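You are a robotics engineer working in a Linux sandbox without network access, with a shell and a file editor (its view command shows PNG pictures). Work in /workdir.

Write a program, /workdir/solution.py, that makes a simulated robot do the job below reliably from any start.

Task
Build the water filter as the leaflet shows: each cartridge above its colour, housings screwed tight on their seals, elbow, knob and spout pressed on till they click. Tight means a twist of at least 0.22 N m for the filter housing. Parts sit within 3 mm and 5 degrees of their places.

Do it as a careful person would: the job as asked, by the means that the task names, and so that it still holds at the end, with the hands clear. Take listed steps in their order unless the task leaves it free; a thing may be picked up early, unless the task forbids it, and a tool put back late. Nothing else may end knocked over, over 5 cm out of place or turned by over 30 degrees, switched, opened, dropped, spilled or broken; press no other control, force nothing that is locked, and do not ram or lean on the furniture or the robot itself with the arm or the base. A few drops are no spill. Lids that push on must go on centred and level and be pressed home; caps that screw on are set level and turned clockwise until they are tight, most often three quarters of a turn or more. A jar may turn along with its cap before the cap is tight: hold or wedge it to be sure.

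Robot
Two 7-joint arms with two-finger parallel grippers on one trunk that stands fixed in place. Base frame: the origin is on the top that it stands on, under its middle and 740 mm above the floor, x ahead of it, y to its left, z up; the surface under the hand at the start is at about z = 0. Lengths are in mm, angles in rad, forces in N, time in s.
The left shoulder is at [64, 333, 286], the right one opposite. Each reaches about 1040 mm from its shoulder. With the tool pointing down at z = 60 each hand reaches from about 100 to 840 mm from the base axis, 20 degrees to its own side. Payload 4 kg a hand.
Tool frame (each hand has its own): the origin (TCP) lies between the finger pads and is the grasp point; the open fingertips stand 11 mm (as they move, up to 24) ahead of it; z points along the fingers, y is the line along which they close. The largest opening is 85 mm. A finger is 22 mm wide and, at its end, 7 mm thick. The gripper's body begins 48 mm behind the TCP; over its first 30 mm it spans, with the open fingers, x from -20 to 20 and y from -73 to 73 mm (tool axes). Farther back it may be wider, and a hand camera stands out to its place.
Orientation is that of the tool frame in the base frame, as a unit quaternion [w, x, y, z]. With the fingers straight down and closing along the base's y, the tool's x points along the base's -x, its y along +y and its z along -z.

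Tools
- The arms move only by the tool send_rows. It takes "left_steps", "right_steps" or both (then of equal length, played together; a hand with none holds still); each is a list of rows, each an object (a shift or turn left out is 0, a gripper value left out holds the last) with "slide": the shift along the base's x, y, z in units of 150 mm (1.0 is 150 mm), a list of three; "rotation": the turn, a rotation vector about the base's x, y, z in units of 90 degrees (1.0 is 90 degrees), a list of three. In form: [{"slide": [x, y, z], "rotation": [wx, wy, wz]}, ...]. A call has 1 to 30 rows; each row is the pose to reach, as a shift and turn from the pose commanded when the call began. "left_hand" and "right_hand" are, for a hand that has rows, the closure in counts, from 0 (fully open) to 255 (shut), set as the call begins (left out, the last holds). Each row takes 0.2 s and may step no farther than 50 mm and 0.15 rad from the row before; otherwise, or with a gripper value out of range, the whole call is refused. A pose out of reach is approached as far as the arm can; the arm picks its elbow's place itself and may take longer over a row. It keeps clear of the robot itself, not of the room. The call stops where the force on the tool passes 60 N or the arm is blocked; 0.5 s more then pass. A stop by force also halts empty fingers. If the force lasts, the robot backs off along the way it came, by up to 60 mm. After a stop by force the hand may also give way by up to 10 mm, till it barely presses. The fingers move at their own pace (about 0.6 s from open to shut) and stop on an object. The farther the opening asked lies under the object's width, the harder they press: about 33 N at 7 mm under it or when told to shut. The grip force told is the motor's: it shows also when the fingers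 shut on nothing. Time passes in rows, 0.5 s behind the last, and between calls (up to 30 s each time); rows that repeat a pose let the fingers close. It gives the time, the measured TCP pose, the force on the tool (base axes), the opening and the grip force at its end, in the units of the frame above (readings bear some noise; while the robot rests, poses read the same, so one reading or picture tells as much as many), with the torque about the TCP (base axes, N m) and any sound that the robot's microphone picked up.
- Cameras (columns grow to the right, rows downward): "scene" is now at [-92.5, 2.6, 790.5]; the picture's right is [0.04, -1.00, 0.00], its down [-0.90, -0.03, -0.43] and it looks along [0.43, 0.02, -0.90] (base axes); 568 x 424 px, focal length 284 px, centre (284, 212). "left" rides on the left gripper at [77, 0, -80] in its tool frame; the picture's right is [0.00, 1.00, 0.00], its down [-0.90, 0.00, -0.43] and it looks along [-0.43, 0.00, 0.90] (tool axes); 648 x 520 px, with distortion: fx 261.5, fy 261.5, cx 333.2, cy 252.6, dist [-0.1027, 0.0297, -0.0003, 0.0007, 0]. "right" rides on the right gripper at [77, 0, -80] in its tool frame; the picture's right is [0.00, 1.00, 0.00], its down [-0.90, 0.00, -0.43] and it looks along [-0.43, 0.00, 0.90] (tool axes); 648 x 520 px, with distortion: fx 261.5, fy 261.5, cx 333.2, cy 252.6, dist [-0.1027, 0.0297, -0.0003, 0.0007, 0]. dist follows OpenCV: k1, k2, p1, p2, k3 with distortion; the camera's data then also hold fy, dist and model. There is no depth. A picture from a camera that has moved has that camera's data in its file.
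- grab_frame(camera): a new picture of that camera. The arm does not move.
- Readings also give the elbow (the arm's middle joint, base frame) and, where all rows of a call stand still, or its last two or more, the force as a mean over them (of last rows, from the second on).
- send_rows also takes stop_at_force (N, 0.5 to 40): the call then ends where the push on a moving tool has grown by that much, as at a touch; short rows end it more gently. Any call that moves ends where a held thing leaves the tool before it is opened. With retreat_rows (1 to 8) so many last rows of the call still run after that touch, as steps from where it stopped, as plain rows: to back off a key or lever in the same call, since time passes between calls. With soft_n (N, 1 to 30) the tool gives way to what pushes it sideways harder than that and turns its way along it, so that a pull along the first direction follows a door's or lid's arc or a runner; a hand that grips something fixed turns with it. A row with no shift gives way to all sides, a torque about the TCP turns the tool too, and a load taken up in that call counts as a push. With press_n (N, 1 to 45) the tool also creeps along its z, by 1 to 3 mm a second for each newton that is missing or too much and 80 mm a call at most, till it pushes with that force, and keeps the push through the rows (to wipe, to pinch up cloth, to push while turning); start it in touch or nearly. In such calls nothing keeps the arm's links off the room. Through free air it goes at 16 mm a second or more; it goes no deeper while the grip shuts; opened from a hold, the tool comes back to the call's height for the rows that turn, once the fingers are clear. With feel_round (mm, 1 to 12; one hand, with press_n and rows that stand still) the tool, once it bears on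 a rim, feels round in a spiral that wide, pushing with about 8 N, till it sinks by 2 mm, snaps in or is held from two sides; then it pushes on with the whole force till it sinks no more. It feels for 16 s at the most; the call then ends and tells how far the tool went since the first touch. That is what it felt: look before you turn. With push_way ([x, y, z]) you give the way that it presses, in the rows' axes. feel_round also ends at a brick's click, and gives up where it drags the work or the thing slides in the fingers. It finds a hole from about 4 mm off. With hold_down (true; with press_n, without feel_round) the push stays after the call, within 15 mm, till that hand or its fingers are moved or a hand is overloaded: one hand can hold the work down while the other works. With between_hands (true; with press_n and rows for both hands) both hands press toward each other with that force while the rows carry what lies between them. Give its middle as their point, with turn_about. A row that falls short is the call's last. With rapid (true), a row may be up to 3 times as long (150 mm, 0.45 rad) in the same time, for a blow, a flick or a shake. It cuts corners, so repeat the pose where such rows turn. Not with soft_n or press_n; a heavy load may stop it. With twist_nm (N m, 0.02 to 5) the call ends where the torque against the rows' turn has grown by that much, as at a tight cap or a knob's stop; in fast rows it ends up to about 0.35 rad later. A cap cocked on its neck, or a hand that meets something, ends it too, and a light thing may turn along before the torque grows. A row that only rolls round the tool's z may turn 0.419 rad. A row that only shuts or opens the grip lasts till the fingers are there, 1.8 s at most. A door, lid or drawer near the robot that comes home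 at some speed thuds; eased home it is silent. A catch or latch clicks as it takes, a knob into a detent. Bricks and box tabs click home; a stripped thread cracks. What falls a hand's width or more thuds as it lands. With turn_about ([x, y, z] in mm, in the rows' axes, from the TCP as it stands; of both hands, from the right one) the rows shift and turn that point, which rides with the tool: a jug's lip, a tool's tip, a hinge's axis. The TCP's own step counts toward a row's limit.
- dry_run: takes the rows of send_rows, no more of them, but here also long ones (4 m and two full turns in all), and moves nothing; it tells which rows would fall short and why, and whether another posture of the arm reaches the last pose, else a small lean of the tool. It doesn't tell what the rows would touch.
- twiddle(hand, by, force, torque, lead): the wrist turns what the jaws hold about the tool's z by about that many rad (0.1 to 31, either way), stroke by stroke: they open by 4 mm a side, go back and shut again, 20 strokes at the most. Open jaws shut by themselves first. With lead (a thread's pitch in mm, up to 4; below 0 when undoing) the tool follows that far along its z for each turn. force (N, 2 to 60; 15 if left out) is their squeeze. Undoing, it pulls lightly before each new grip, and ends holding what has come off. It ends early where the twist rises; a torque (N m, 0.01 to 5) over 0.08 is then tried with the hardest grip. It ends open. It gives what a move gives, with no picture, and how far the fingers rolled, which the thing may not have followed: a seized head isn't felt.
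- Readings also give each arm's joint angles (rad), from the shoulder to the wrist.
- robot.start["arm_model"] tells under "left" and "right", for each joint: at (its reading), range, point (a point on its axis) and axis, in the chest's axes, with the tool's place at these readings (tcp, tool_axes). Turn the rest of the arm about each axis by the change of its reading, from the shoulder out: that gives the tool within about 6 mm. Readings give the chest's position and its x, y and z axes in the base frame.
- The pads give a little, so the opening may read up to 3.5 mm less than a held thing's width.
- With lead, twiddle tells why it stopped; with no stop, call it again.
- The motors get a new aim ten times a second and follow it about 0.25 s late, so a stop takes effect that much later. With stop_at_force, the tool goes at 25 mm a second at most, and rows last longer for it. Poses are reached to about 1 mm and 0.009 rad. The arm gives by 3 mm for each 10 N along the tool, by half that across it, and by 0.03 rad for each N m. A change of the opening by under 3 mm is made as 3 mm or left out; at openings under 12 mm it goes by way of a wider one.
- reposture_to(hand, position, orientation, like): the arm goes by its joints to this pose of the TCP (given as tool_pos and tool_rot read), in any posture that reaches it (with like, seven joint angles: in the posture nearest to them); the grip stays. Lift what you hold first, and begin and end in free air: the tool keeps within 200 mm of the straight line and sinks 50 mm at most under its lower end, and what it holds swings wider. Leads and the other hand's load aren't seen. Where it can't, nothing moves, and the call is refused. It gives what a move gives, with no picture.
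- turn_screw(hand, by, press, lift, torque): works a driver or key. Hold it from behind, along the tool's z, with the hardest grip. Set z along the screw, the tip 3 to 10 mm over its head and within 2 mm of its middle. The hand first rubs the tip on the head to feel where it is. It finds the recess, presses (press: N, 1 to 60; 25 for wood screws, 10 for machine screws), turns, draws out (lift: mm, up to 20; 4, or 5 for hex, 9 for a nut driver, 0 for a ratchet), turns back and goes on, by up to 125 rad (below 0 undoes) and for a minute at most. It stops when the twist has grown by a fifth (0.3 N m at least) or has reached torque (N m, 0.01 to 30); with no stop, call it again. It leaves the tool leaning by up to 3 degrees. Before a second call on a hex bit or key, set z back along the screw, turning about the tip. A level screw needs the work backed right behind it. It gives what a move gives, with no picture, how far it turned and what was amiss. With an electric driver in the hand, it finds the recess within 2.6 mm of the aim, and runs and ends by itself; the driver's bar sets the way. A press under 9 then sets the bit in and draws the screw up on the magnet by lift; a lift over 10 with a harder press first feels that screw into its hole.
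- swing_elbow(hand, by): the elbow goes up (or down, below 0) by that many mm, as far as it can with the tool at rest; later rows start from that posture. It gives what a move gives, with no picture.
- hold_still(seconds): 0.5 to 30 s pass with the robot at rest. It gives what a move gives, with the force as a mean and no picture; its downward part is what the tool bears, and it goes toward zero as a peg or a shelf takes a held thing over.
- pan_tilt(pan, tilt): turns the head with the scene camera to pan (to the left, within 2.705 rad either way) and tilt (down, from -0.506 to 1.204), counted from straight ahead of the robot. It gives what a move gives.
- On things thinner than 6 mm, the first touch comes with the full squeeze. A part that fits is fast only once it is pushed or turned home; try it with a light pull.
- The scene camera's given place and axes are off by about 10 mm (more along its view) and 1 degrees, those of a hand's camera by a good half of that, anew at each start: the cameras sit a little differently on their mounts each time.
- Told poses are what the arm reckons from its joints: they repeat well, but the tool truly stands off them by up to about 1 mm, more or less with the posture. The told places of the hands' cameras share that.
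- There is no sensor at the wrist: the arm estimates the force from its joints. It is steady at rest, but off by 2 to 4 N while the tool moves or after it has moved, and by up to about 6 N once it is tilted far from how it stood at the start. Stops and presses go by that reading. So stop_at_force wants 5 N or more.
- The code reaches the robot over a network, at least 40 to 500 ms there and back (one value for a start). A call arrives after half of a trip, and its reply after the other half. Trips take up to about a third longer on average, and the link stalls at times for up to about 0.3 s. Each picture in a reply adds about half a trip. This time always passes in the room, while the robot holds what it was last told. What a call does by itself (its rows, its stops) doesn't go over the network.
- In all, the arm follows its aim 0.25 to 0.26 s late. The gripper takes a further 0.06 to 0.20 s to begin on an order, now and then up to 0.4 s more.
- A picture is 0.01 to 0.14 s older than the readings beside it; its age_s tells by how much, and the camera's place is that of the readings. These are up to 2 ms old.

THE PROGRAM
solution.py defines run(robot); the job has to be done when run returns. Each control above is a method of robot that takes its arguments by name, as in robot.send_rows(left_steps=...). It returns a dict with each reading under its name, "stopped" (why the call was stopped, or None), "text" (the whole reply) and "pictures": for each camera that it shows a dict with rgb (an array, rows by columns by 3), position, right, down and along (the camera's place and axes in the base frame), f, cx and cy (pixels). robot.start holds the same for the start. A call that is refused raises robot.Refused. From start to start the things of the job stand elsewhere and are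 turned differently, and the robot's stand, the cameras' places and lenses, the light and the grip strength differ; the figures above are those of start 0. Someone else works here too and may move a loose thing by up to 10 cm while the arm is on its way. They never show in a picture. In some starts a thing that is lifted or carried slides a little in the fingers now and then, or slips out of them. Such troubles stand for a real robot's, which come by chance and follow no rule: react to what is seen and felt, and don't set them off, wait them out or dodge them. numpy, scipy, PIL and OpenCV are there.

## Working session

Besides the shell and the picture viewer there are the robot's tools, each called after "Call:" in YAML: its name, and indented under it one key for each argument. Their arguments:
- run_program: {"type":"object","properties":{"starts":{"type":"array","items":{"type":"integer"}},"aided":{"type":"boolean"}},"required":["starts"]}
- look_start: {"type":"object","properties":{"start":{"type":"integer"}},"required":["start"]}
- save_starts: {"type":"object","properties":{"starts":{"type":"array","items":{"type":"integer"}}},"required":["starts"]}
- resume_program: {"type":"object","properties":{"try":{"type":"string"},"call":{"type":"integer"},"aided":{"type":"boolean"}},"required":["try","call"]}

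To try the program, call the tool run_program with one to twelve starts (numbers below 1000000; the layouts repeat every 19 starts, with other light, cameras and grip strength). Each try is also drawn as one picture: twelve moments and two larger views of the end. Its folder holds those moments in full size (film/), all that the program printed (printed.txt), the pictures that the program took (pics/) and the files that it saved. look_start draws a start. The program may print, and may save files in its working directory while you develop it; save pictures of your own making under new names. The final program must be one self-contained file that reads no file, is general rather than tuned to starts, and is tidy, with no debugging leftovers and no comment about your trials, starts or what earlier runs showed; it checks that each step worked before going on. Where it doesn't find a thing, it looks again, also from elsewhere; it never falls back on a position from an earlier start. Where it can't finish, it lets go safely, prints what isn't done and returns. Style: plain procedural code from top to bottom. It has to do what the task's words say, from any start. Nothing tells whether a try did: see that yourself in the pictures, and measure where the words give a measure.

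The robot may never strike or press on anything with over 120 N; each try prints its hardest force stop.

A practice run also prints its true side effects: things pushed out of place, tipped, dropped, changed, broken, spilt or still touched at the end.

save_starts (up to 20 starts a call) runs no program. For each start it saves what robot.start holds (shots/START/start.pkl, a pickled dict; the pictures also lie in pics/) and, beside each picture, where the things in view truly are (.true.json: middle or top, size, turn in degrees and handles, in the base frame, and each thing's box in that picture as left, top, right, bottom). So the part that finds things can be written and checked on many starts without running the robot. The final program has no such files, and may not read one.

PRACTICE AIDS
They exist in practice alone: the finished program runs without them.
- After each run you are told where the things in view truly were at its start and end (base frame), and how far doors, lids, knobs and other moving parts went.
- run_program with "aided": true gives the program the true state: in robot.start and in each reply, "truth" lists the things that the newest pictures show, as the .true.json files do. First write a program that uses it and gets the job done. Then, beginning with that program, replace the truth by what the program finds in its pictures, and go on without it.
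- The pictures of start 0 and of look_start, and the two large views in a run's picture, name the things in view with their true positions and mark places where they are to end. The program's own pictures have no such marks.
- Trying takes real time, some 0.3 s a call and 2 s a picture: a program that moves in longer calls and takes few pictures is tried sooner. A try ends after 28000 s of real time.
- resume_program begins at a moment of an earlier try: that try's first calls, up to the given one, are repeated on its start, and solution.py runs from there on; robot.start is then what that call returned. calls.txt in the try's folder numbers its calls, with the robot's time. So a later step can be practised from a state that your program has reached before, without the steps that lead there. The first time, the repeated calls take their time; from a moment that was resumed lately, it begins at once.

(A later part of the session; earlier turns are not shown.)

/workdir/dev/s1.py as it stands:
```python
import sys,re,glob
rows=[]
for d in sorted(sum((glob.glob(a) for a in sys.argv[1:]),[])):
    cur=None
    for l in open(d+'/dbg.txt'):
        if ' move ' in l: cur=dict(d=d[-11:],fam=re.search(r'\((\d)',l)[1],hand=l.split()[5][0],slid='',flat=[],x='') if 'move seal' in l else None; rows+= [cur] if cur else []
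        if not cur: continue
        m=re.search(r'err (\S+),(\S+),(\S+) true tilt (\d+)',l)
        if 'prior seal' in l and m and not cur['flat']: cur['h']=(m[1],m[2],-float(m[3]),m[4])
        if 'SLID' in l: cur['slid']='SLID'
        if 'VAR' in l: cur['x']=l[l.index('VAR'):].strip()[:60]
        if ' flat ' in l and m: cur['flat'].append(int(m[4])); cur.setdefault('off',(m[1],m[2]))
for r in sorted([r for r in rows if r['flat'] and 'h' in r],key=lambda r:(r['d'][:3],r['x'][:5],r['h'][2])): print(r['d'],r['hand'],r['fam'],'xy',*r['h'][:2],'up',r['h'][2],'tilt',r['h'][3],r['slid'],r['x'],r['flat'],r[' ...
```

```bash
cd /workdir; ls dev dev/src; wc -l dev/src/*; cat dev/mk.sh
```

```text
dev:
a1.py
a2.py
a3.py
a4.py
a5.py
a6.py
aid.py
b1.py
b2.py
ba1.py
c1.py
c2.py
c3.py
c4.py
c5.py
c6.py
dbg.py
e1.py
e2.py
e3.py
e4.py
e5.py
e6.py
e7.py
ed.py
fing.pkl
fing.py
k0.py
lib0.py
mk.sh
mont.py
o1.txt
o2.txt
s1.py
sf.py
sf2.pkl
sf3.pkl
sf3.py
src
src_025
src_041
src_045
survey_only.py
t1.py
t2.py
t3.py
v0.py
worlds
wrap.py
x1.py
x2.py

dev/src:
10_shapes.py
20_arms.py
30_pictures.py
32_fit.py
34_find.py
36_survey.py
40_plan.py
50_job.py
  168 dev/src/10_shapes.py
  405 dev/src/20_arms.py
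   98 dev/src/30_pictures.py
  200 dev/src/32_fit.py
  232 dev/src/34_find.py
  228 dev/src/36_survey.py
  218 dev/src/40_plan.py
  453 dev/src/50_job.py
 2002 total
#!/bin/bash
# mk.sh -> dev build with notes;  mk.sh final -> clean build;  mk.sh X -> dev build + dev/X.py
cd /workdir
if [ "$1" = final ]; then cat dev/src/*.py | grep -v '  #dev$' > solution.py; else cat dev/src/*.py dev/dbg.py > solution.py; [ -n "$1" ] && cat dev/$1.py >> solution.py; fi
python -c "import ast;ast.parse(open('solution.py').read())"
```

```bash
cd /workdir/runs; python ../dev/s1.py '047_start*'
```

```text
047_start3 l 1 xy 2.0 0.6 up -0.6 tilt 3  VAR lean 20 near 53.2 tilt 7.6 [0] ('0.1', '0.4')
047_start11 r 1 xy -1.2 -0.4 up -0.5 tilt 1  VAR lean 20 near 52.3 tilt 6.5 [0] ('0.3', '0.3')
047_start9 l 2 xy 1.0 0.6 up 0.0 tilt 1  VAR lean 30 near 51.6 tilt 5.6 [13] ('1.4', '-0.5')
047_start13 l 1 xy 1.4 0.2 up 0.2 tilt 1  VAR lean 20 near 52.1 tilt 6.2 [0] ('0.7', '-0.9')
047_start12 r 1 xy -0.7 -0.3 up 0.4 tilt 1  VAR lean 20 near 52.7 tilt 7.0 [0] ('0.4', '0.0')
047_start9 l 1 xy 1.9 -0.6 up 0.4 tilt 0  VAR lean 20 near 52.4 tilt 6.6 [11] ('1.8', '-1.0')
047_start3 r 2 xy -1.2 -0.9 up 0.5 tilt 1  VAR lean 30 near 52.1 tilt 6.2 [18, 17, 17, 0] ('0.2', '-0.6')
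047_start11 l 2 xy 0.7 0.8 up 0.6 tilt 1  VAR lean 30 near 52.0 tilt 6.1 [0] ('-1.0', '-0.3')
047_start8 l 0 xy 1.1 1.0 up 1.0 tilt 1  VAR lean 0 near 53.9 tilt 8.6 [0] ('-0.4', '0.1')
047_start10 l 2 xy 0.4 1.0 up 1.3 tilt 1  VAR lean 30 near 52.4 tilt 6.6 [0] ('0.6', '-0.5')
047_start15 l 1 xy 0.6 0.5 up 1.3 tilt 1  VAR lean 20 near 53.2 tilt 7.6 [0] ('-0.1', '0.5')
047_start9 l 0 xy 0.8 0.5 up 1.3 tilt 1  VAR lean 0 near 54.0 tilt 8.8 [15] ('1.5', '0.1')
047_start11 r 0 xy 0.0 -0.4 up 1.4 tilt 1  VAR lean 0 near 53.9 tilt 8.6 [0] ('-0.2', '1.5')
047_start13 l 0 xy 1.0 0.9 up 1.5 tilt 2  VAR lean 0 near 53.2 tilt 7.7 [0] ('0.6', '-1.4')
047_start10 l 1 xy 1.6 -0.2 up 1.6 tilt 1  VAR lean 20 near 52.8 tilt 7.2 [0] ('0.3', '-0.4')
047_start12 r 0 xy 0.7 -0.0 up 1.7 tilt 2  VAR lean 0 near 53.6 tilt 8.3 [0] ('0.6', '1.1')
047_start12 l 2 xy 0.8 1.2 up 2.0 tilt 1  VAR lean 30 near 52.8 tilt 7.2 [0] ('-1.3', '0.5')
047_start10 r 0 xy -1.1 0.8 up 2.1 tilt 2  VAR lean 0 near 53.6 tilt 8.2 [0] ('-0.7', '-0.8')
047_start15 l 0 xy 0.3 1.1 up 2.7 tilt 1  VAR lean 0 near 55.0 tilt 10.0 [0] ('-1.3', '-0.9')
047_start3 l 1 xy 0.8 -0.3 up 2.7 tilt 1  VAR lean 20 near 53.3 tilt 7.8 [0] ('0.1', '0.3')
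047_start15 l 2 xy 0.6 0.9 up 3.7 tilt 1  VAR lean 30 near 53.2 tilt 7.7 [18] ('0.2', '0.9')
047_start8 l 1 xy 0.2 1.7 up 3.9 tilt 0  VAR lean 20 near 53.4 tilt 8.0 [0] ('0.1', '-1.0')
047_start8 l 2 xy 1.5 0.6 up 4.4 tilt 0  VAR lean 30 near 52.3 tilt 6.5 [0] ('0.5', '-0.7')
```

```bash
cd /workdir/dev; cat src/10_shapes.py src/20_arms.py
```

```text
"""Builds the water filter: seals, cartridges, housings, knob, elbow and spout, in the leaflet's order.

Lengths are in mm. A pose is a 4 x 4 matrix. A part's own frame has its origin at the end that goes
down and z up along its axis; x points along the elbow's branch and the spout's hook.
"""
from functools import cache
from itertools import product
from types import SimpleNamespace

import cv2
import numpy as np
from scipy import ndimage
from scipy.spatial.transform import Rotation

HANDS = ("left", "right")
UP = np.array([0.0, 0.0, 1.0])
S = SimpleNamespace()  # what the robot knows in the current run


class Setback(Exception):
    """A step that did not work and may be tried again."""


# ---------------------------------------------------------------- poses

def shift(x=0.0, y=0.0, z=0.0):
    pose = np.eye(4)
    pose[:3, 3] = x, y, z
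    return pose


def turn(axis, degrees):
    pose = np.eye(4)
    pose[:3, :3] = Rotation.from_euler(axis, degrees, degrees=True).as_matrix()
    return pose


def twist(six):
    """The pose for a shift and a rotation vector, the latter in hundredths of a radian."""
    pose = shift(*six[:3])
    pose[:3, :3] = cv2.Rodrigues(np.asarray(six[3:6], float) / 100)[0]
    return pose


def inverse(pose):
    return np.linalg.inv(pose)


def place(pose, points):
    return points @ np.swapaxes(pose[..., :3, :3], -1, -2) + pose[..., None, :3, 3]


def unit(vector):
    return vector / (np.linalg.norm(vector, axis=-1, keepdims=True) + 1e-12)


def frame_along(origin, axis):
    """A frame with z along the axis and x level."""
    z = unit(np.asarray(axis, float))
    x = unit(np.cross(UP, z)) if abs(z[2]) < 0.999 else unit(np.array([1.0, 0, 0]) - z[0] * z)
    pose = shift(*origin)
    pose[:3, :3] = np.c_[x, np.cross(z, x), z]
    return pose


def heading(vector):
    return np.degrees(np.arctan2(vector[1], vector[0]))


def angle_between(a, b):
    return np.degrees(np.arccos(np.clip(unit(a) @ unit(b), -1, 1)))


# ---------------------------------------------------------------- shapes

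def turned(profile, pose=np.eye(4), sides=40):
    """A convex piece turned from (radius, height) pairs: its hull points and a cylinder round it."""
    a = np.arange(sides) * 2 * np.pi / sides
    points = np.vstack([np.c_[r * np.cos(a), r * np.sin(a), np.full(sides, z)] for r, z in profile])
    radius, (low, high) = max(r for r, _ in profile), (profile[0][1], profile[-1][1])
    return SimpleNamespace(points=place(pose, points), pose=pose @ shift(z=(low + high) / 2),
                           half=np.array([radius, (high - low) / 2]), link=False)


def rod(a, b, radius, sides=20):
    a, b = np.array(a, float), np.array(b, float)
    return turned([(radius, 0), (radius, np.linalg.norm(b - a))], frame_along(a, b - a), sides)


def rim(x, y, z, radius):
    return turned([(radius, 0)], shift(x, y, z))


def block(low, high, pose=np.eye(4), rounded=0.0):
    corners = np.stack(np.meshgrid(*zip(low, high)), -1).reshape(-1, 3).astype(float)
    middle = corners.mean(0)
    if rounded:
        ball = unit(np.stack(np.meshgrid(*[(0, 1, 2.4)] * 3), -1).reshape(-1, 3)[1:])
        corners = np.vstack([corner + np.sign(corner - middle) * (ball - 1) * rounded for corner in corners])
    return SimpleNamespace(points=place(pose, corners), pose=pose @ shift(*middle), half=np.subtract(high, low) / 2, link=False)


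def chain(points, radius):
    """Rods from point to point, whose ends show no edges."""
    links = [rod(a, b, radius, 16) for a, b in zip(points, points[1:])]
    for link in links:
        link.link = True
    return links


ROUND = ("seal", "cartridge", "housing", "knob")
HOOK = [(25.8 - 25.8 * np.cos(a), 0, 98.3 + 25.8 * np.sin(a)) for a in np.linspace(0, np.pi, 9)]
LOOP = [(25 * np.cos(a), 25 * np.sin(a), 2.7) for a in np.linspace(0, 2 * np.pi, 21)]
SHAPES = {
    "seal": chain(LOOP, 2.8),
    "cartridge": [turned([(16.5, 0), (16.5, 6)]), turned([(16, 6), (16, 74)]), turned([(16.5, 74), (16.5, 80)])],
    "housing": [turned([(27.2, 0), (27.2, 17.5)]), turned([(24.7, 17.5), (24.7, 80.5), (22.5, 87.8), (18.5, 91.5)])],
    "knob": [turned([(13.1, 0), (13.1, 21.8), (11.5, 23)])],
    "elbow": [turned([(4, 0), (4.7, 1), (4.7, 13.4)], sides=20), turned([(8.6, 13.4), (8.6, 39.5), (6.9, 41.3)]),
              rod((0, 0, 31.8), (25.7, 0, 31.8), 6.5)],
    "spout": [turned([(3.6, 0), (4.2, 1), (4.2, 13)], sides=20), turned([(11, 13), (11, 41.5)]),
              *chain([(0, 0, 41.5), *HOOK, (51.6, 0, 87)], 3.5)],
}

# The base's frame lies on the table under its middle: x to the back, y towards the inlet.
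DECK, NECK_TOP = 34.0, 50.0
NECKS = (85.0, 0.0, -85.0)
INLET, STEM, OUTLET = (0.0, 143.0), (-24.0, -143.0), (24.0, -145.0)
SHAPES["base"] = [block((-44.3, -164.3, 3), (44.3, 164.3, DECK), rounded=2.2),
                  *[rod((0, y, DECK), (0, y, NECK_TOP), 21.4, 40) for y in NECKS],
                  *[rod((*spot, DECK), (*spot, NECK_TOP), 11.7, 40) for spot in (INLET, OUTLET)],
                  rod((*STEM, 37), (*STEM, NECK_TOP), 3.4)]

# The seal board has two rails under each seal, and at each end a socket that a stem can stand in.
STANDS, STAND_TOP, RAIL_TOP, STEM_LENGTH = (150.0, -150.0), 24.0, 16.0, 13.0
SHAPES["board"] = [block((-33.3, -169.4, 0), (33.3, 169.4, 8.5)),
                   *[rod((0, y, 8.5), (0, y, STAND_TOP), 12.8, 40) for y in STANDS],
                   *[block((x - 2.4, y - 30, 8.5), (x + 2.4, y + 30, RAIL_TOP)) for x in (-10.2, 10.2) for y in NECKS]]

# The rims of holes, which show in pictures besides the outlines.
RIMS = {
    "base": [rim(*INLET, NECK_TOP, 5.6), rim(*OUTLET, NECK_TOP, 6.5), *[rim(0, y, NECK_TOP, 17.9) for y in NECKS]],
    "board": [rim(0, y, STAND_TOP, 5.4) for y in STANDS],
    "cartridge": [rim(0, 0, z, 5) for z in (1.5, 78.5)],
}


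def depth_field(piece, pose, points):
    """The signed distance of the points from a piece of a thing that has this pose."""
    own = pose @ piece.pose
    local = (points - own[:3, 3]) @ own[:3, :3]
    if len(piece.half) == 2:
        local = np.stack([np.hypot(local[..., 0], local[..., 1]), local[..., 2]], -1)
    out = np.abs(local) - piece.half
    return np.linalg.norm(np.maximum(out, 0), axis=-1) + np.minimum(out.max(-1), 0)


def balls_of(kind):
    """Spheres (x, y, z, radius) that roughly fill a part."""
    balls = []
    for piece in SHAPES[kind]:
        radius, half = piece.half
        reach = max(half - 0.6 * radius, 0)
        for z in np.linspace(-reach, reach, int(2 * reach / radius) + 2):
            balls.append([*place(piece.pose, np.array([[0, 0, z]]))[0], radius])
    return np.array(balls)


# ---------------------------------------------------------------- the arms

OPEN = 85.0
TRUNK = [rod((0, 0, 0), (0, 0, 90), 50), block((-100, -27, 86), (73, 27, 110)),
         rod((0, 0, 100), (-110, 0, 760), 32), rod((-110, 0, 700), (-110, 0, 900), 100),
         *[rod((60, y, 0), (60, y, 330), 54) for y in (330, -330)]]
BESIDE = {hand: [rod((60, y, 250), (60, y, 1000), 72)] for hand, y in zip(HANDS, (-330, 330))}  # the other arm, parked


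def tip_reach(width):
    """How far the fingertips stand ahead of the tool's origin at an opening."""
    return np.sqrt(57.15 ** 2 - (width / 2 - 4.9) ** 2) - 32


def finger_balls(width):
    """Spheres in the tool's frame that fill both fingers with their links."""
    y, z = width / 2, tip_reach(width)
    one = [(x, y + t, z, 0) for x in (-11, 11) for t in (0, 7)]
    one += [(x, y + 3.5, z - d, 3.5) for x in (-7.5, 0, 7.5) for d in (3.5, 12, 22, 33)]
    one += [(0, y + 8, z - d, 7) for d in (12, 22, 32)]
    one += [(x, y + t, z - d, 9) for x in (-7, 7) for t, d in ((9, 44), (24, 50))]
    one += [(x, (y + 24) * (1 - k) + 60 * k, (z - 50) * (1 - k) - 82 * k, 10) for x in (-6, 6) for k in (0.5, 1)]
    one += [(x, (y + 9) / 2 + 6, (z - 44) / 2 - 38, 9) for x in (-11, 11)]
    one = np.array(one)
    return np.vstack([one, one * [1, -1, 1, 1]])


HAND_BALLS = np.array([(0, y, -64, 17) for y in (-16, 0, 16)] + [(0, y, -86, 21) for y in (-25, 25)]
                      + [(0, 0, z, 41) for z in (-120, -155, -190, -225, -260)]
                      + [(-43, y, z, 17) for y in (-7, 7) for z in (-93, -106)]
                      + [(80, 0, -97, 26), (50, 0, -112, 12)] + [(60, y, -153, 21) for y in (-28, 0, 28)], float)


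def hand_balls(width):
    return np.vstack([finger_balls(width), HAND_BALLS])


def learn_arm(model, chest):
    axes = unit(np.array(model["axis"], float))
    cross = np.array([np.cross(np.eye(3), axis) for axis in axes])
    tool = shift(*(np.array(model["tcp"]) + chest))
    tool[:3, :3] = Rotation.from_matrix(np.array(model["tool_axes"]).T).as_matrix()
    return SimpleNamespace(at=np.array(model["at"]), axes=axes, cross=cross, tool=tool,
                           points=np.array(model["point"]) + chest, limits=np.array(model["range"]))


def forward(hand, joints):
    """Tool poses, joint places and joint axes for rows of joint angles."""
    arm = S.arms[hand]
    change = np.atleast_2d(joints) - arm.at
    pose = np.tile(np.eye(4), (len(change), 1, 1))
    points, axes = [], []
    for i, (k, point) in enumerate(zip(arm.cross, arm.points)):
        points.append(pose[:, :3, :3] @ point + pose[:, :3, 3])
        axes.append(pose[:, :3, :3] @ arm.axes[i])
        a = change[:, i, None, None]
        step = np.eye(3) + np.sin(a) * k + (1 - np.cos(a)) * (k @ k)
        pose[:, :3, :3] = pose[:, :3, :3] @ step
        pose[:, :3, 3] = points[-1] - pose[:, :3, :3] @ point
    return pose @ arm.tool, np.stack(points, 1), np.stack(axes, 1)


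def converge(hand, joints, goals, rounds):
    """Moves rows of joint angles the least way to the goal poses; also gives what is left, in mm."""
    for k in range(rounds + 1):
        tool, points, axes = forward(hand, joints)
        spin = 0.5 * np.cross(tool[:, :3, :3], goals[..., :3, :3], axis=-2).sum(-1)
        error = np.c_[(goals[..., :3, 3] - tool[:, :3, 3]) / 1000, spin]
        if k == rounds:
            return joints, np.linalg.norm(error, axis=1) * 1000
        jac = np.concatenate([np.cross(axes, tool[:, None, :3, 3] - points) / 1000, axes], 2)
        gain = np.linalg.solve(np.swapaxes(jac, 1, 2) @ jac + 1e-5 * np.eye(6), error[..., None])
        joints = joints + np.clip((jac @ gain)[..., 0], -0.3, 0.3)


def zyz_angles(rot):
    """Both sets of z-y-z angles of rotation matrices."""
    first = np.stack([np.arctan2(rot[..., 1, 2], rot[..., 0, 2]), np.arccos(np.clip(rot[..., 2, 2], -1, 1)),
                      np.arctan2(rot[..., 2, 1], -rot[..., 2, 0])], -1)
    second = np.stack([first[..., 0] + np.pi, -first[..., 1], first[..., 2] + np.pi], -1)
    return first, second


def postures(hand, goals):
    """Joint angles that reach the goal poses with the elbow swung to several places, and their goals' numbers."""
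    tool, points, axes = (v[0] for v in forward(hand, np.zeros(7)))
    shoulder = np.r_[points[0, :2], points[1, 2]]
    upper, fore, reach = np.diff([points[1, 2], points[3, 2], points[5, 2], tool[2, 3]])
    swings = np.radians([0, -20, 20, -40, 40, -62, 62, -85, 85])
    index, swing = np.repeat(np.arange(len(goals)), len(swings)), np.tile(swings, len(goals))[:, None]
    span = goals[index, :3, 3] - reach * goals[index, :3, 2] - shoulder
    far = np.linalg.norm(span, axis=1, keepdims=True)
    keep = (far[:, 0] > 235) & (far[:, 0] < upper + fore - 8)
    index, swing, far, along = index[keep], swing[keep], far[keep], unit(span[keep])
    side = unit(np.cross(UP, along))
    out = np.cross(along, side) * np.cos(swing) + side * np.sin(swing)
    cos = (upper ** 2 + far ** 2 - fore ** 2) / (2 * upper * far)
    z3, y3 = cos * along + np.sqrt(1 - cos ** 2) * out, np.cross(out, along)
    z4 = unit(far * along - upper * z3)
    bend = np.arccos((z3 * z4).sum(1, keepdims=True))
    wrist = np.stack([np.cross(y3, z4), y3, z4], 1) @ goals[index, :3, :3] @ tool[:3, :3].T
    rows = np.vstack([np.c_[a, bend, b] for a in zyz_angles(np.stack([np.cross(y3, z3), y3, z3], 2))
                      for b in zyz_angles(wrist)])
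    rows = (rows * np.sign(axes.sum(1)) + np.pi) % (2 * np.pi) - np.pi
    index = np.tile(index, 4)
    keep = joint_room(hand, rows) > -0.05
    if not keep.any():
        return rows[keep], index[keep]
    rows, left = converge(hand, rows[keep], goals[index[keep]], 4)
    return rows[left < 1], index[keep][left < 1]


def joint_room(hand, joints):
    """How far the nearest joint is from its stop, in rad; the elbow needs less of that than the others."""
    limits = S.arms[hand].limits
    return (np.minimum(joints - limits[:, 0], limits[:, 1] - joints) * [1, 1, 1, 2.5, 1, 1, 1]).min(-1)


def arm_balls(points, axes):
    """Centres and radii of spheres that fill the upper arm and the forearm."""
    k = np.array([0.3, 0.5, 0.7, 0.88])[:, None]
    shoulder, elbow, wrist = points[:, 1, None], points[:, 3, None], points[:, 5, None]
    sides = np.array([-1.0, 1.0])[:, None]
    centres = [shoulder + k * (elbow - shoulder), elbow + 28 * sides * axes[:, 3, None],
               elbow + k * (wrist - elbow), wrist + 20 * sides * axes[:, 5, None]]
    return np.concatenate(centres, 1), np.array([54] * 4 + [52] * 2 + [50, 46, 44, 44] + [42] * 2, float)


def other_hand(hand):
    return HANDS[1 - HANDS.index(hand)]


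def tool_pose(hand):
    w, x, y, z = S.read[hand + "_tool_rot"]
    pose = shift(*S.read[hand + "_tool_pos"])
    pose[:3, :3] = Rotation.from_quat([x, y, z, w]).as_matrix()
    return pose


def joints_of(hand):
    return np.array(S.read[hand + "_joint angles"])


def width_of(hand):
    return S.read[hand + "_grip_width"]


# ---------------------------------------------------------------- keeping clear

FAR = 40.0  # gaps wider than this are all the same
CEILING = 1150.0  # a lamp hangs over the table


def gap_to_pieces(pieces, pose, centres, radii, gap):
    """Lowers the spheres' gaps to their distances from the pieces."""
    corners = place(pose, np.vstack([piece.points for piece in pieces]))
    reach = (radii + FAR)[:, None]
    near = np.flatnonzero(((centres > corners.min(0) - reach) & (centres < corners.max(0) + reach)).all(1))
    if len(near):
        for piece in pieces:
            gap[near] = np.minimum(gap[near], depth_field(piece, pose, centres[near]) - radii[near])


def room_gap(centres, radii, skip=None, table=True):
    """The least gap, for each row of spheres, to the table, the room and all things but the skipped one."""
    shape = centres.shape[:-1]
    centres, radii = centres.reshape(-1, 3), np.broadcast_to(radii, shape).ravel()
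    gap = np.minimum(FAR, np.minimum(S.wall - centres[:, 1], CEILING - centres[:, 2]) - radii)
    if table:
        gap = np.minimum(gap, centres[:, 2] - radii)
    if S.furniture:
        gap_to_pieces(S.furniture, np.eye(4), centres, radii, gap)
    if S.clutter is not None:
        cells = ((centres - S.clutter.origin) / S.clutter.cell).T
        near = np.flatnonzero(((cells >= 0) & (cells <= np.array(S.clutter.field.shape)[:, None] - 1)).all(0))
        gap[near] = np.minimum(gap[near], ndimage.map_coordinates(S.clutter.field, cells[:, near], order=1) - radii[near])
    for thing in S.things:
        if thing is not skip and thing.pose is not None:
            gap_to_pieces(SHAPES[thing.kind], thing.pose, centres, radii, gap)
    return gap.reshape(shape).min(-1)


def trunk_gap(centres, radii, limbs=()):
    """The least gap, for each row of spheres, to the trunk, the arms' feet and these limbs."""
    shape = centres.shape[:-1]
    centres, radii = centres.reshape(-1, 3), np.broadcast_to(radii, shape).ravel()
    gap = np.full(len(radii), FAR)
    for piece in (*TRUNK, *limbs):
        gap_to_pieces([piece], np.eye(4), centres, radii, gap)
    return gap.reshape(shape).min(-1)


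def limbs_of(hand):
    """Rods that cover an arm as it stands now."""
    tool, points, _ = (v[0] for v in forward(hand, joints_of(hand)))
    ends = [*points[[1, 3, 5]], tool[:3, 3]]
    return ([rod(a, b, radius, 6) for a, b, radius in zip(ends, ends[1:], (70, 70, 100))]
            + [rod(point - 70 * UP, point + 70 * UP, 70, 6) for point in ends[:3]])


def limb_gap(hand, joints, others):
    """The least gap of the arm's links, and of the hand to its own upper arm."""
    tool, points, axes = forward(hand, joints)
    centres, radii = arm_balls(points, axes)
    grip = place(tool, HAND_BALLS[:, :3])
    own = np.linalg.norm(grip[:, :, None] - centres[:, None, :4], axis=-1) - HAND_BALLS[:, 3, None] - radii[:4]
    return np.minimum.reduce([room_gap(centres, radii), trunk_gap(centres[:, 1:], radii[1:], others), own.min((1, 2))])


def hand_gap(tools, balls, others):
    centres = place(tools, balls[:, :3])
    return np.minimum(room_gap(centres, balls[:, 3]), trunk_gap(centres, balls[:, 3], others))


def carried_balls(hand):
    """Spheres in the tool's frame for the hand as it is now, with what it holds."""
    balls, held = hand_balls(width_of(hand)), S.held[hand]
    if held:
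        own = balls_of(held.kind)
        balls = np.vstack([balls, np.c_[place(held.in_hand, own[:, :3]), own[:, 3]]])
    return balls


def rank_ways(hand, ways, costs):
    """Of several ways, each a list of tool poses to pass in straight lines, those that the arm can take, the best first.

    Each comes as its total cost, its number and the joint angles at its first pose.
    """
    if not len(ways):
        return []
    ways = np.array(ways)
    rows, index = postures(hand, ways[:, 0])
    now, room, gap, bent = rows, joint_room(hand, rows), np.full(len(rows), FAR), np.abs(rows[:, 5])
    for leg in range(ways.shape[1]):
        for k in (1 / 3, 2 / 3, 1) if leg and len(rows) else ():
            now, left = converge(hand, now, ways[index, leg - 1] * (1 - k) + ways[index, leg] * k, 2)
            room = np.minimum(room, np.where(left < 2, joint_room(hand, now), -1))
            bent = np.minimum(bent, np.abs(now[:, 5]))
        keep = room > 0.1
        if keep.any():
            gap[keep] = np.minimum(gap[keep], limb_gap(hand, now[keep], BESIDE[hand]))
        rows, now, index, room, gap, bent = (v[keep & (gap > 8)] for v in (rows, now, index, room, gap, bent))
    costs = costs + S.doubt * S.dice.random(len(ways))  # after setbacks, other ways get their chance
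    score = (costs[index] + 6 * np.maximum(0.45 - room, 0) + 0.08 * np.maximum(30 - gap, 0)
             + 5 * np.maximum(0.4 - bent, 0) + 1.5 * np.maximum(0.7 - now[:, 3], 0)
             + 0.25 * np.linalg.norm(rows - joints_of(hand), axis=1) + 0.5 * np.abs(rows[:, 1]))
    order = np.argsort(score)
    return [(score[k], index[k], rows[k]) for k in order[np.sort(np.unique(index[order], return_index=True)[1])]]


# ---------------------------------------------------------------- moving

def call(name, **arguments):
    reply = getattr(S.robot, name)(**arguments)
    S.read.update({key: value for key, value in reply.items() if key != "pictures"})
    note_call(name, arguments, reply)  #dev
    for hand, thing in S.held.items():
        if thing and width_of(hand) < thing.width - 4:
            S.held[hand], thing.last_seen = None, tool_pose(hand)[:2, 3]
            raise Setback(f"the {thing.name} slipped out of the fingers")
    return reply


def send(hand, rows, width=None, **options):
    """Sends rows of (shift in mm, rotation vector in rad), with an opening in mm."""
    options[hand + "_steps"] = [{"slide": [float(v) / 150 for v in slide], "rotation": [float(v) * 2 / np.pi for v in spin]}
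                                for slide, spin in rows]
    if width is not None:
        options[hand + "_hand"] = int(np.clip(round((OPEN + 0.2 - width) * 3), 0, 255))
    return call("send_rows", **options)


def stand_still(count):
    return [(np.zeros(3), np.zeros(3))] * count


def glide(hand, goal, step=20.0, **options):
    """Moves the tool in a straight line."""
    now = tool_pose(hand)
    slide, spin = goal[:3, 3] - now[:3, 3], Rotation.from_matrix(goal[:3, :3] @ now[:3, :3].T).as_rotvec()
    count = int(np.clip(np.ceil(max(np.linalg.norm(slide) / step, np.linalg.norm(spin) / 0.1)), 1, 30))
    return send(hand, [(slide * k / count, spin * k / count) for k in range(1, count + 1)], **options)


def set_width(hand, width):
    return send(hand, stand_still(1), width)


def leg_gap(hand, start, end, balls, others):
    """The gaps along a straight way in joint space."""
    count = int(np.abs(end - start).max() / 0.04) + 2
    rows = np.linspace(start, end, count)
    return np.minimum(limb_gap(hand, rows, others), hand_gap(forward(hand, rows)[0], balls, others))


def find_route(hand, start, end):
    """Joint angles to pass between two postures so that nothing is touched, by growing a tree of paths from each."""
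    balls, others, limits = carried_balls(hand), limbs_of(other_hand(hand)), S.arms[hand].limits
    ends = [leg_gap(hand, q, q, balls, others)[0] for q in (start, end)]

    def advance(a, b):
        gaps = leg_gap(hand, a, b, balls, others)
        rows = np.linspace(a, b, len(gaps))
        need = [gap - 2 + 20 * np.abs(rows - q).max(1) for gap, q in zip(ends, (start, end))]
        blocked = np.flatnonzero(gaps < np.minimum.reduce([*need, np.full(len(gaps), 20.0)]))
        return rows[max(blocked[0] - 3, 0)] if len(blocked) else b

    def free(a, b):
        return advance(a, b) is b

    def shortened(path):
        if len(path) < 2:
            return []
        k = next((k for k in range(len(path) - 1, 1, -1) if free(path[0], path[k])), 1)
        return [path[k]] + shortened(path[k:])

    if free(start, end):
        return [end]
    trees = [[[start]], [[end]]]
    for tree, q in zip(trees, (start, end)):
        pose = forward(hand, q)[0]
        for rise in ((0, 0, 70), (0, -30, 140), (-40, -60, 220)):
            via = converge(hand, q[None], shift(*rise) @ pose, 6)[0][0]
            if joint_room(hand, via) > 0.05 and free(tree[-1][-1], via):
                tree.append(tree[-1] + [via])
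    for a, b in sorted(product(*trees), key=lambda pair: len(pair[0]) + len(pair[1]))[1:]:
        if free(a[-1], b[-1]):
            return a[1:] + b[::-1]
    for attempt in range(400):
        mix = S.dice.random(7)
        via = start * mix + end * (1 - mix) + S.dice.normal(0, 0.2 + attempt / 200, 7)
        via = np.clip(via, limits[:, 0] + 0.1, limits[:, 1] - 0.1)
        for tree in trees[::(-1) ** attempt]:
            goal, nearest = via, min(tree, key=lambda path: np.linalg.norm(path[-1] - via))
            via = advance(nearest[-1], goal)
            tree.append(nearest + [via])
        if via is goal:
            return shortened(trees[0][-1] + trees[1][-1][-2::-1])
    raise Setback(f"no clear way for the {hand} arm")


def hop(hand, joints, pose):
    x, y, z, w = Rotation.from_matrix(pose[:3, :3]).as_quat()
    for _ in range(3):
        try:
            reply = call("reposture_to", hand=hand, position=[float(v) for v in pose[:3, 3]],
                         orientation=[float(v) for v in (w, x, y, z)], like=[float(v) for v in joints])
        except S.robot.Refused:
            continue
        if reply["stopped"]:
            raise Setback(reply["stopped"])
        return
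    raise Setback(f"the {hand} arm does not take the posture asked")


def swing_to(hand, joints, pose=None):
    """Goes straight through joint space, in hops so short that the arm has no cause to stray from that line."""
    now = joints_of(hand)
    rows = np.linspace(now, joints, int(np.linalg.norm(joints - now) / 0.36) + 2)[1:]
    poses = forward(hand, rows)[0]
    if pose is not None:
        poses[-1] = pose
    for row, goal in zip(rows, poses):
        hop(hand, row, goal)


def follow_route(hand, joints, pose=None):
    route = find_route(hand, joints_of(hand), joints)
    for via in route[:-1]:
        swing_to(hand, via)
    swing_to(hand, joints, pose)


def park(hand):
    """Raises an arm upright, out of the other arm's way and out of the head's view."""
    now, limits = joints_of(hand), S.arms[hand].limits
    if forward(hand, now)[1][0, 5, 2] > 930:
        return
    steps = np.linspace(-2.4, 2.4, 9)
    rows = np.array([[now[0] + a, 0.04 * np.sign(now[1]), now[2] + b, 0.6, now[4] + c, bend, now[6]]
                     for a in steps for b in steps[2:-2] for c in steps[2:-2] for bend in (-1.3, 1.3)])
    rows = np.clip(rows, limits[:, 0] + 0.2, limits[:, 1] - 0.2)
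    others, (tools, points, _) = limbs_of(other_hand(hand)), forward(hand, rows)
    gap = np.minimum(limb_gap(hand, rows, others), hand_gap(tools, carried_balls(hand), others))
    x, y, z = tools[:, :3, 3].T
    astray = np.maximum([200 - x, 60 - points[:, 5, 0], 100 - y * (0.5 if hand == "left" else -0.5), 900 - z], 0).sum(0)
    follow_route(hand, rows[np.argmin(np.linalg.norm(rows - now, axis=1) + 0.3 * (FAR - gap) + 0.02 * astray)])


def travel(hand, joints, pose):
    park(other_hand(hand))
    follow_route(hand, joints, pose)


def go_to_one_of(hand, poses, costs, margin=15):
    """Takes the tool to the best of some poses that is clear, and tells whether there was one."""
    poses = np.array(poses)
    gaps = hand_gap(poses, carried_balls(hand), BESIDE[hand])
    poses, costs = poses[gaps > margin], (costs + 0.03 * (FAR - gaps))[gaps > margin]
    for _, index, joints in rank_ways(hand, poses[:, None], costs):
        travel(hand, joints, poses[index])
        return True
    return False
```

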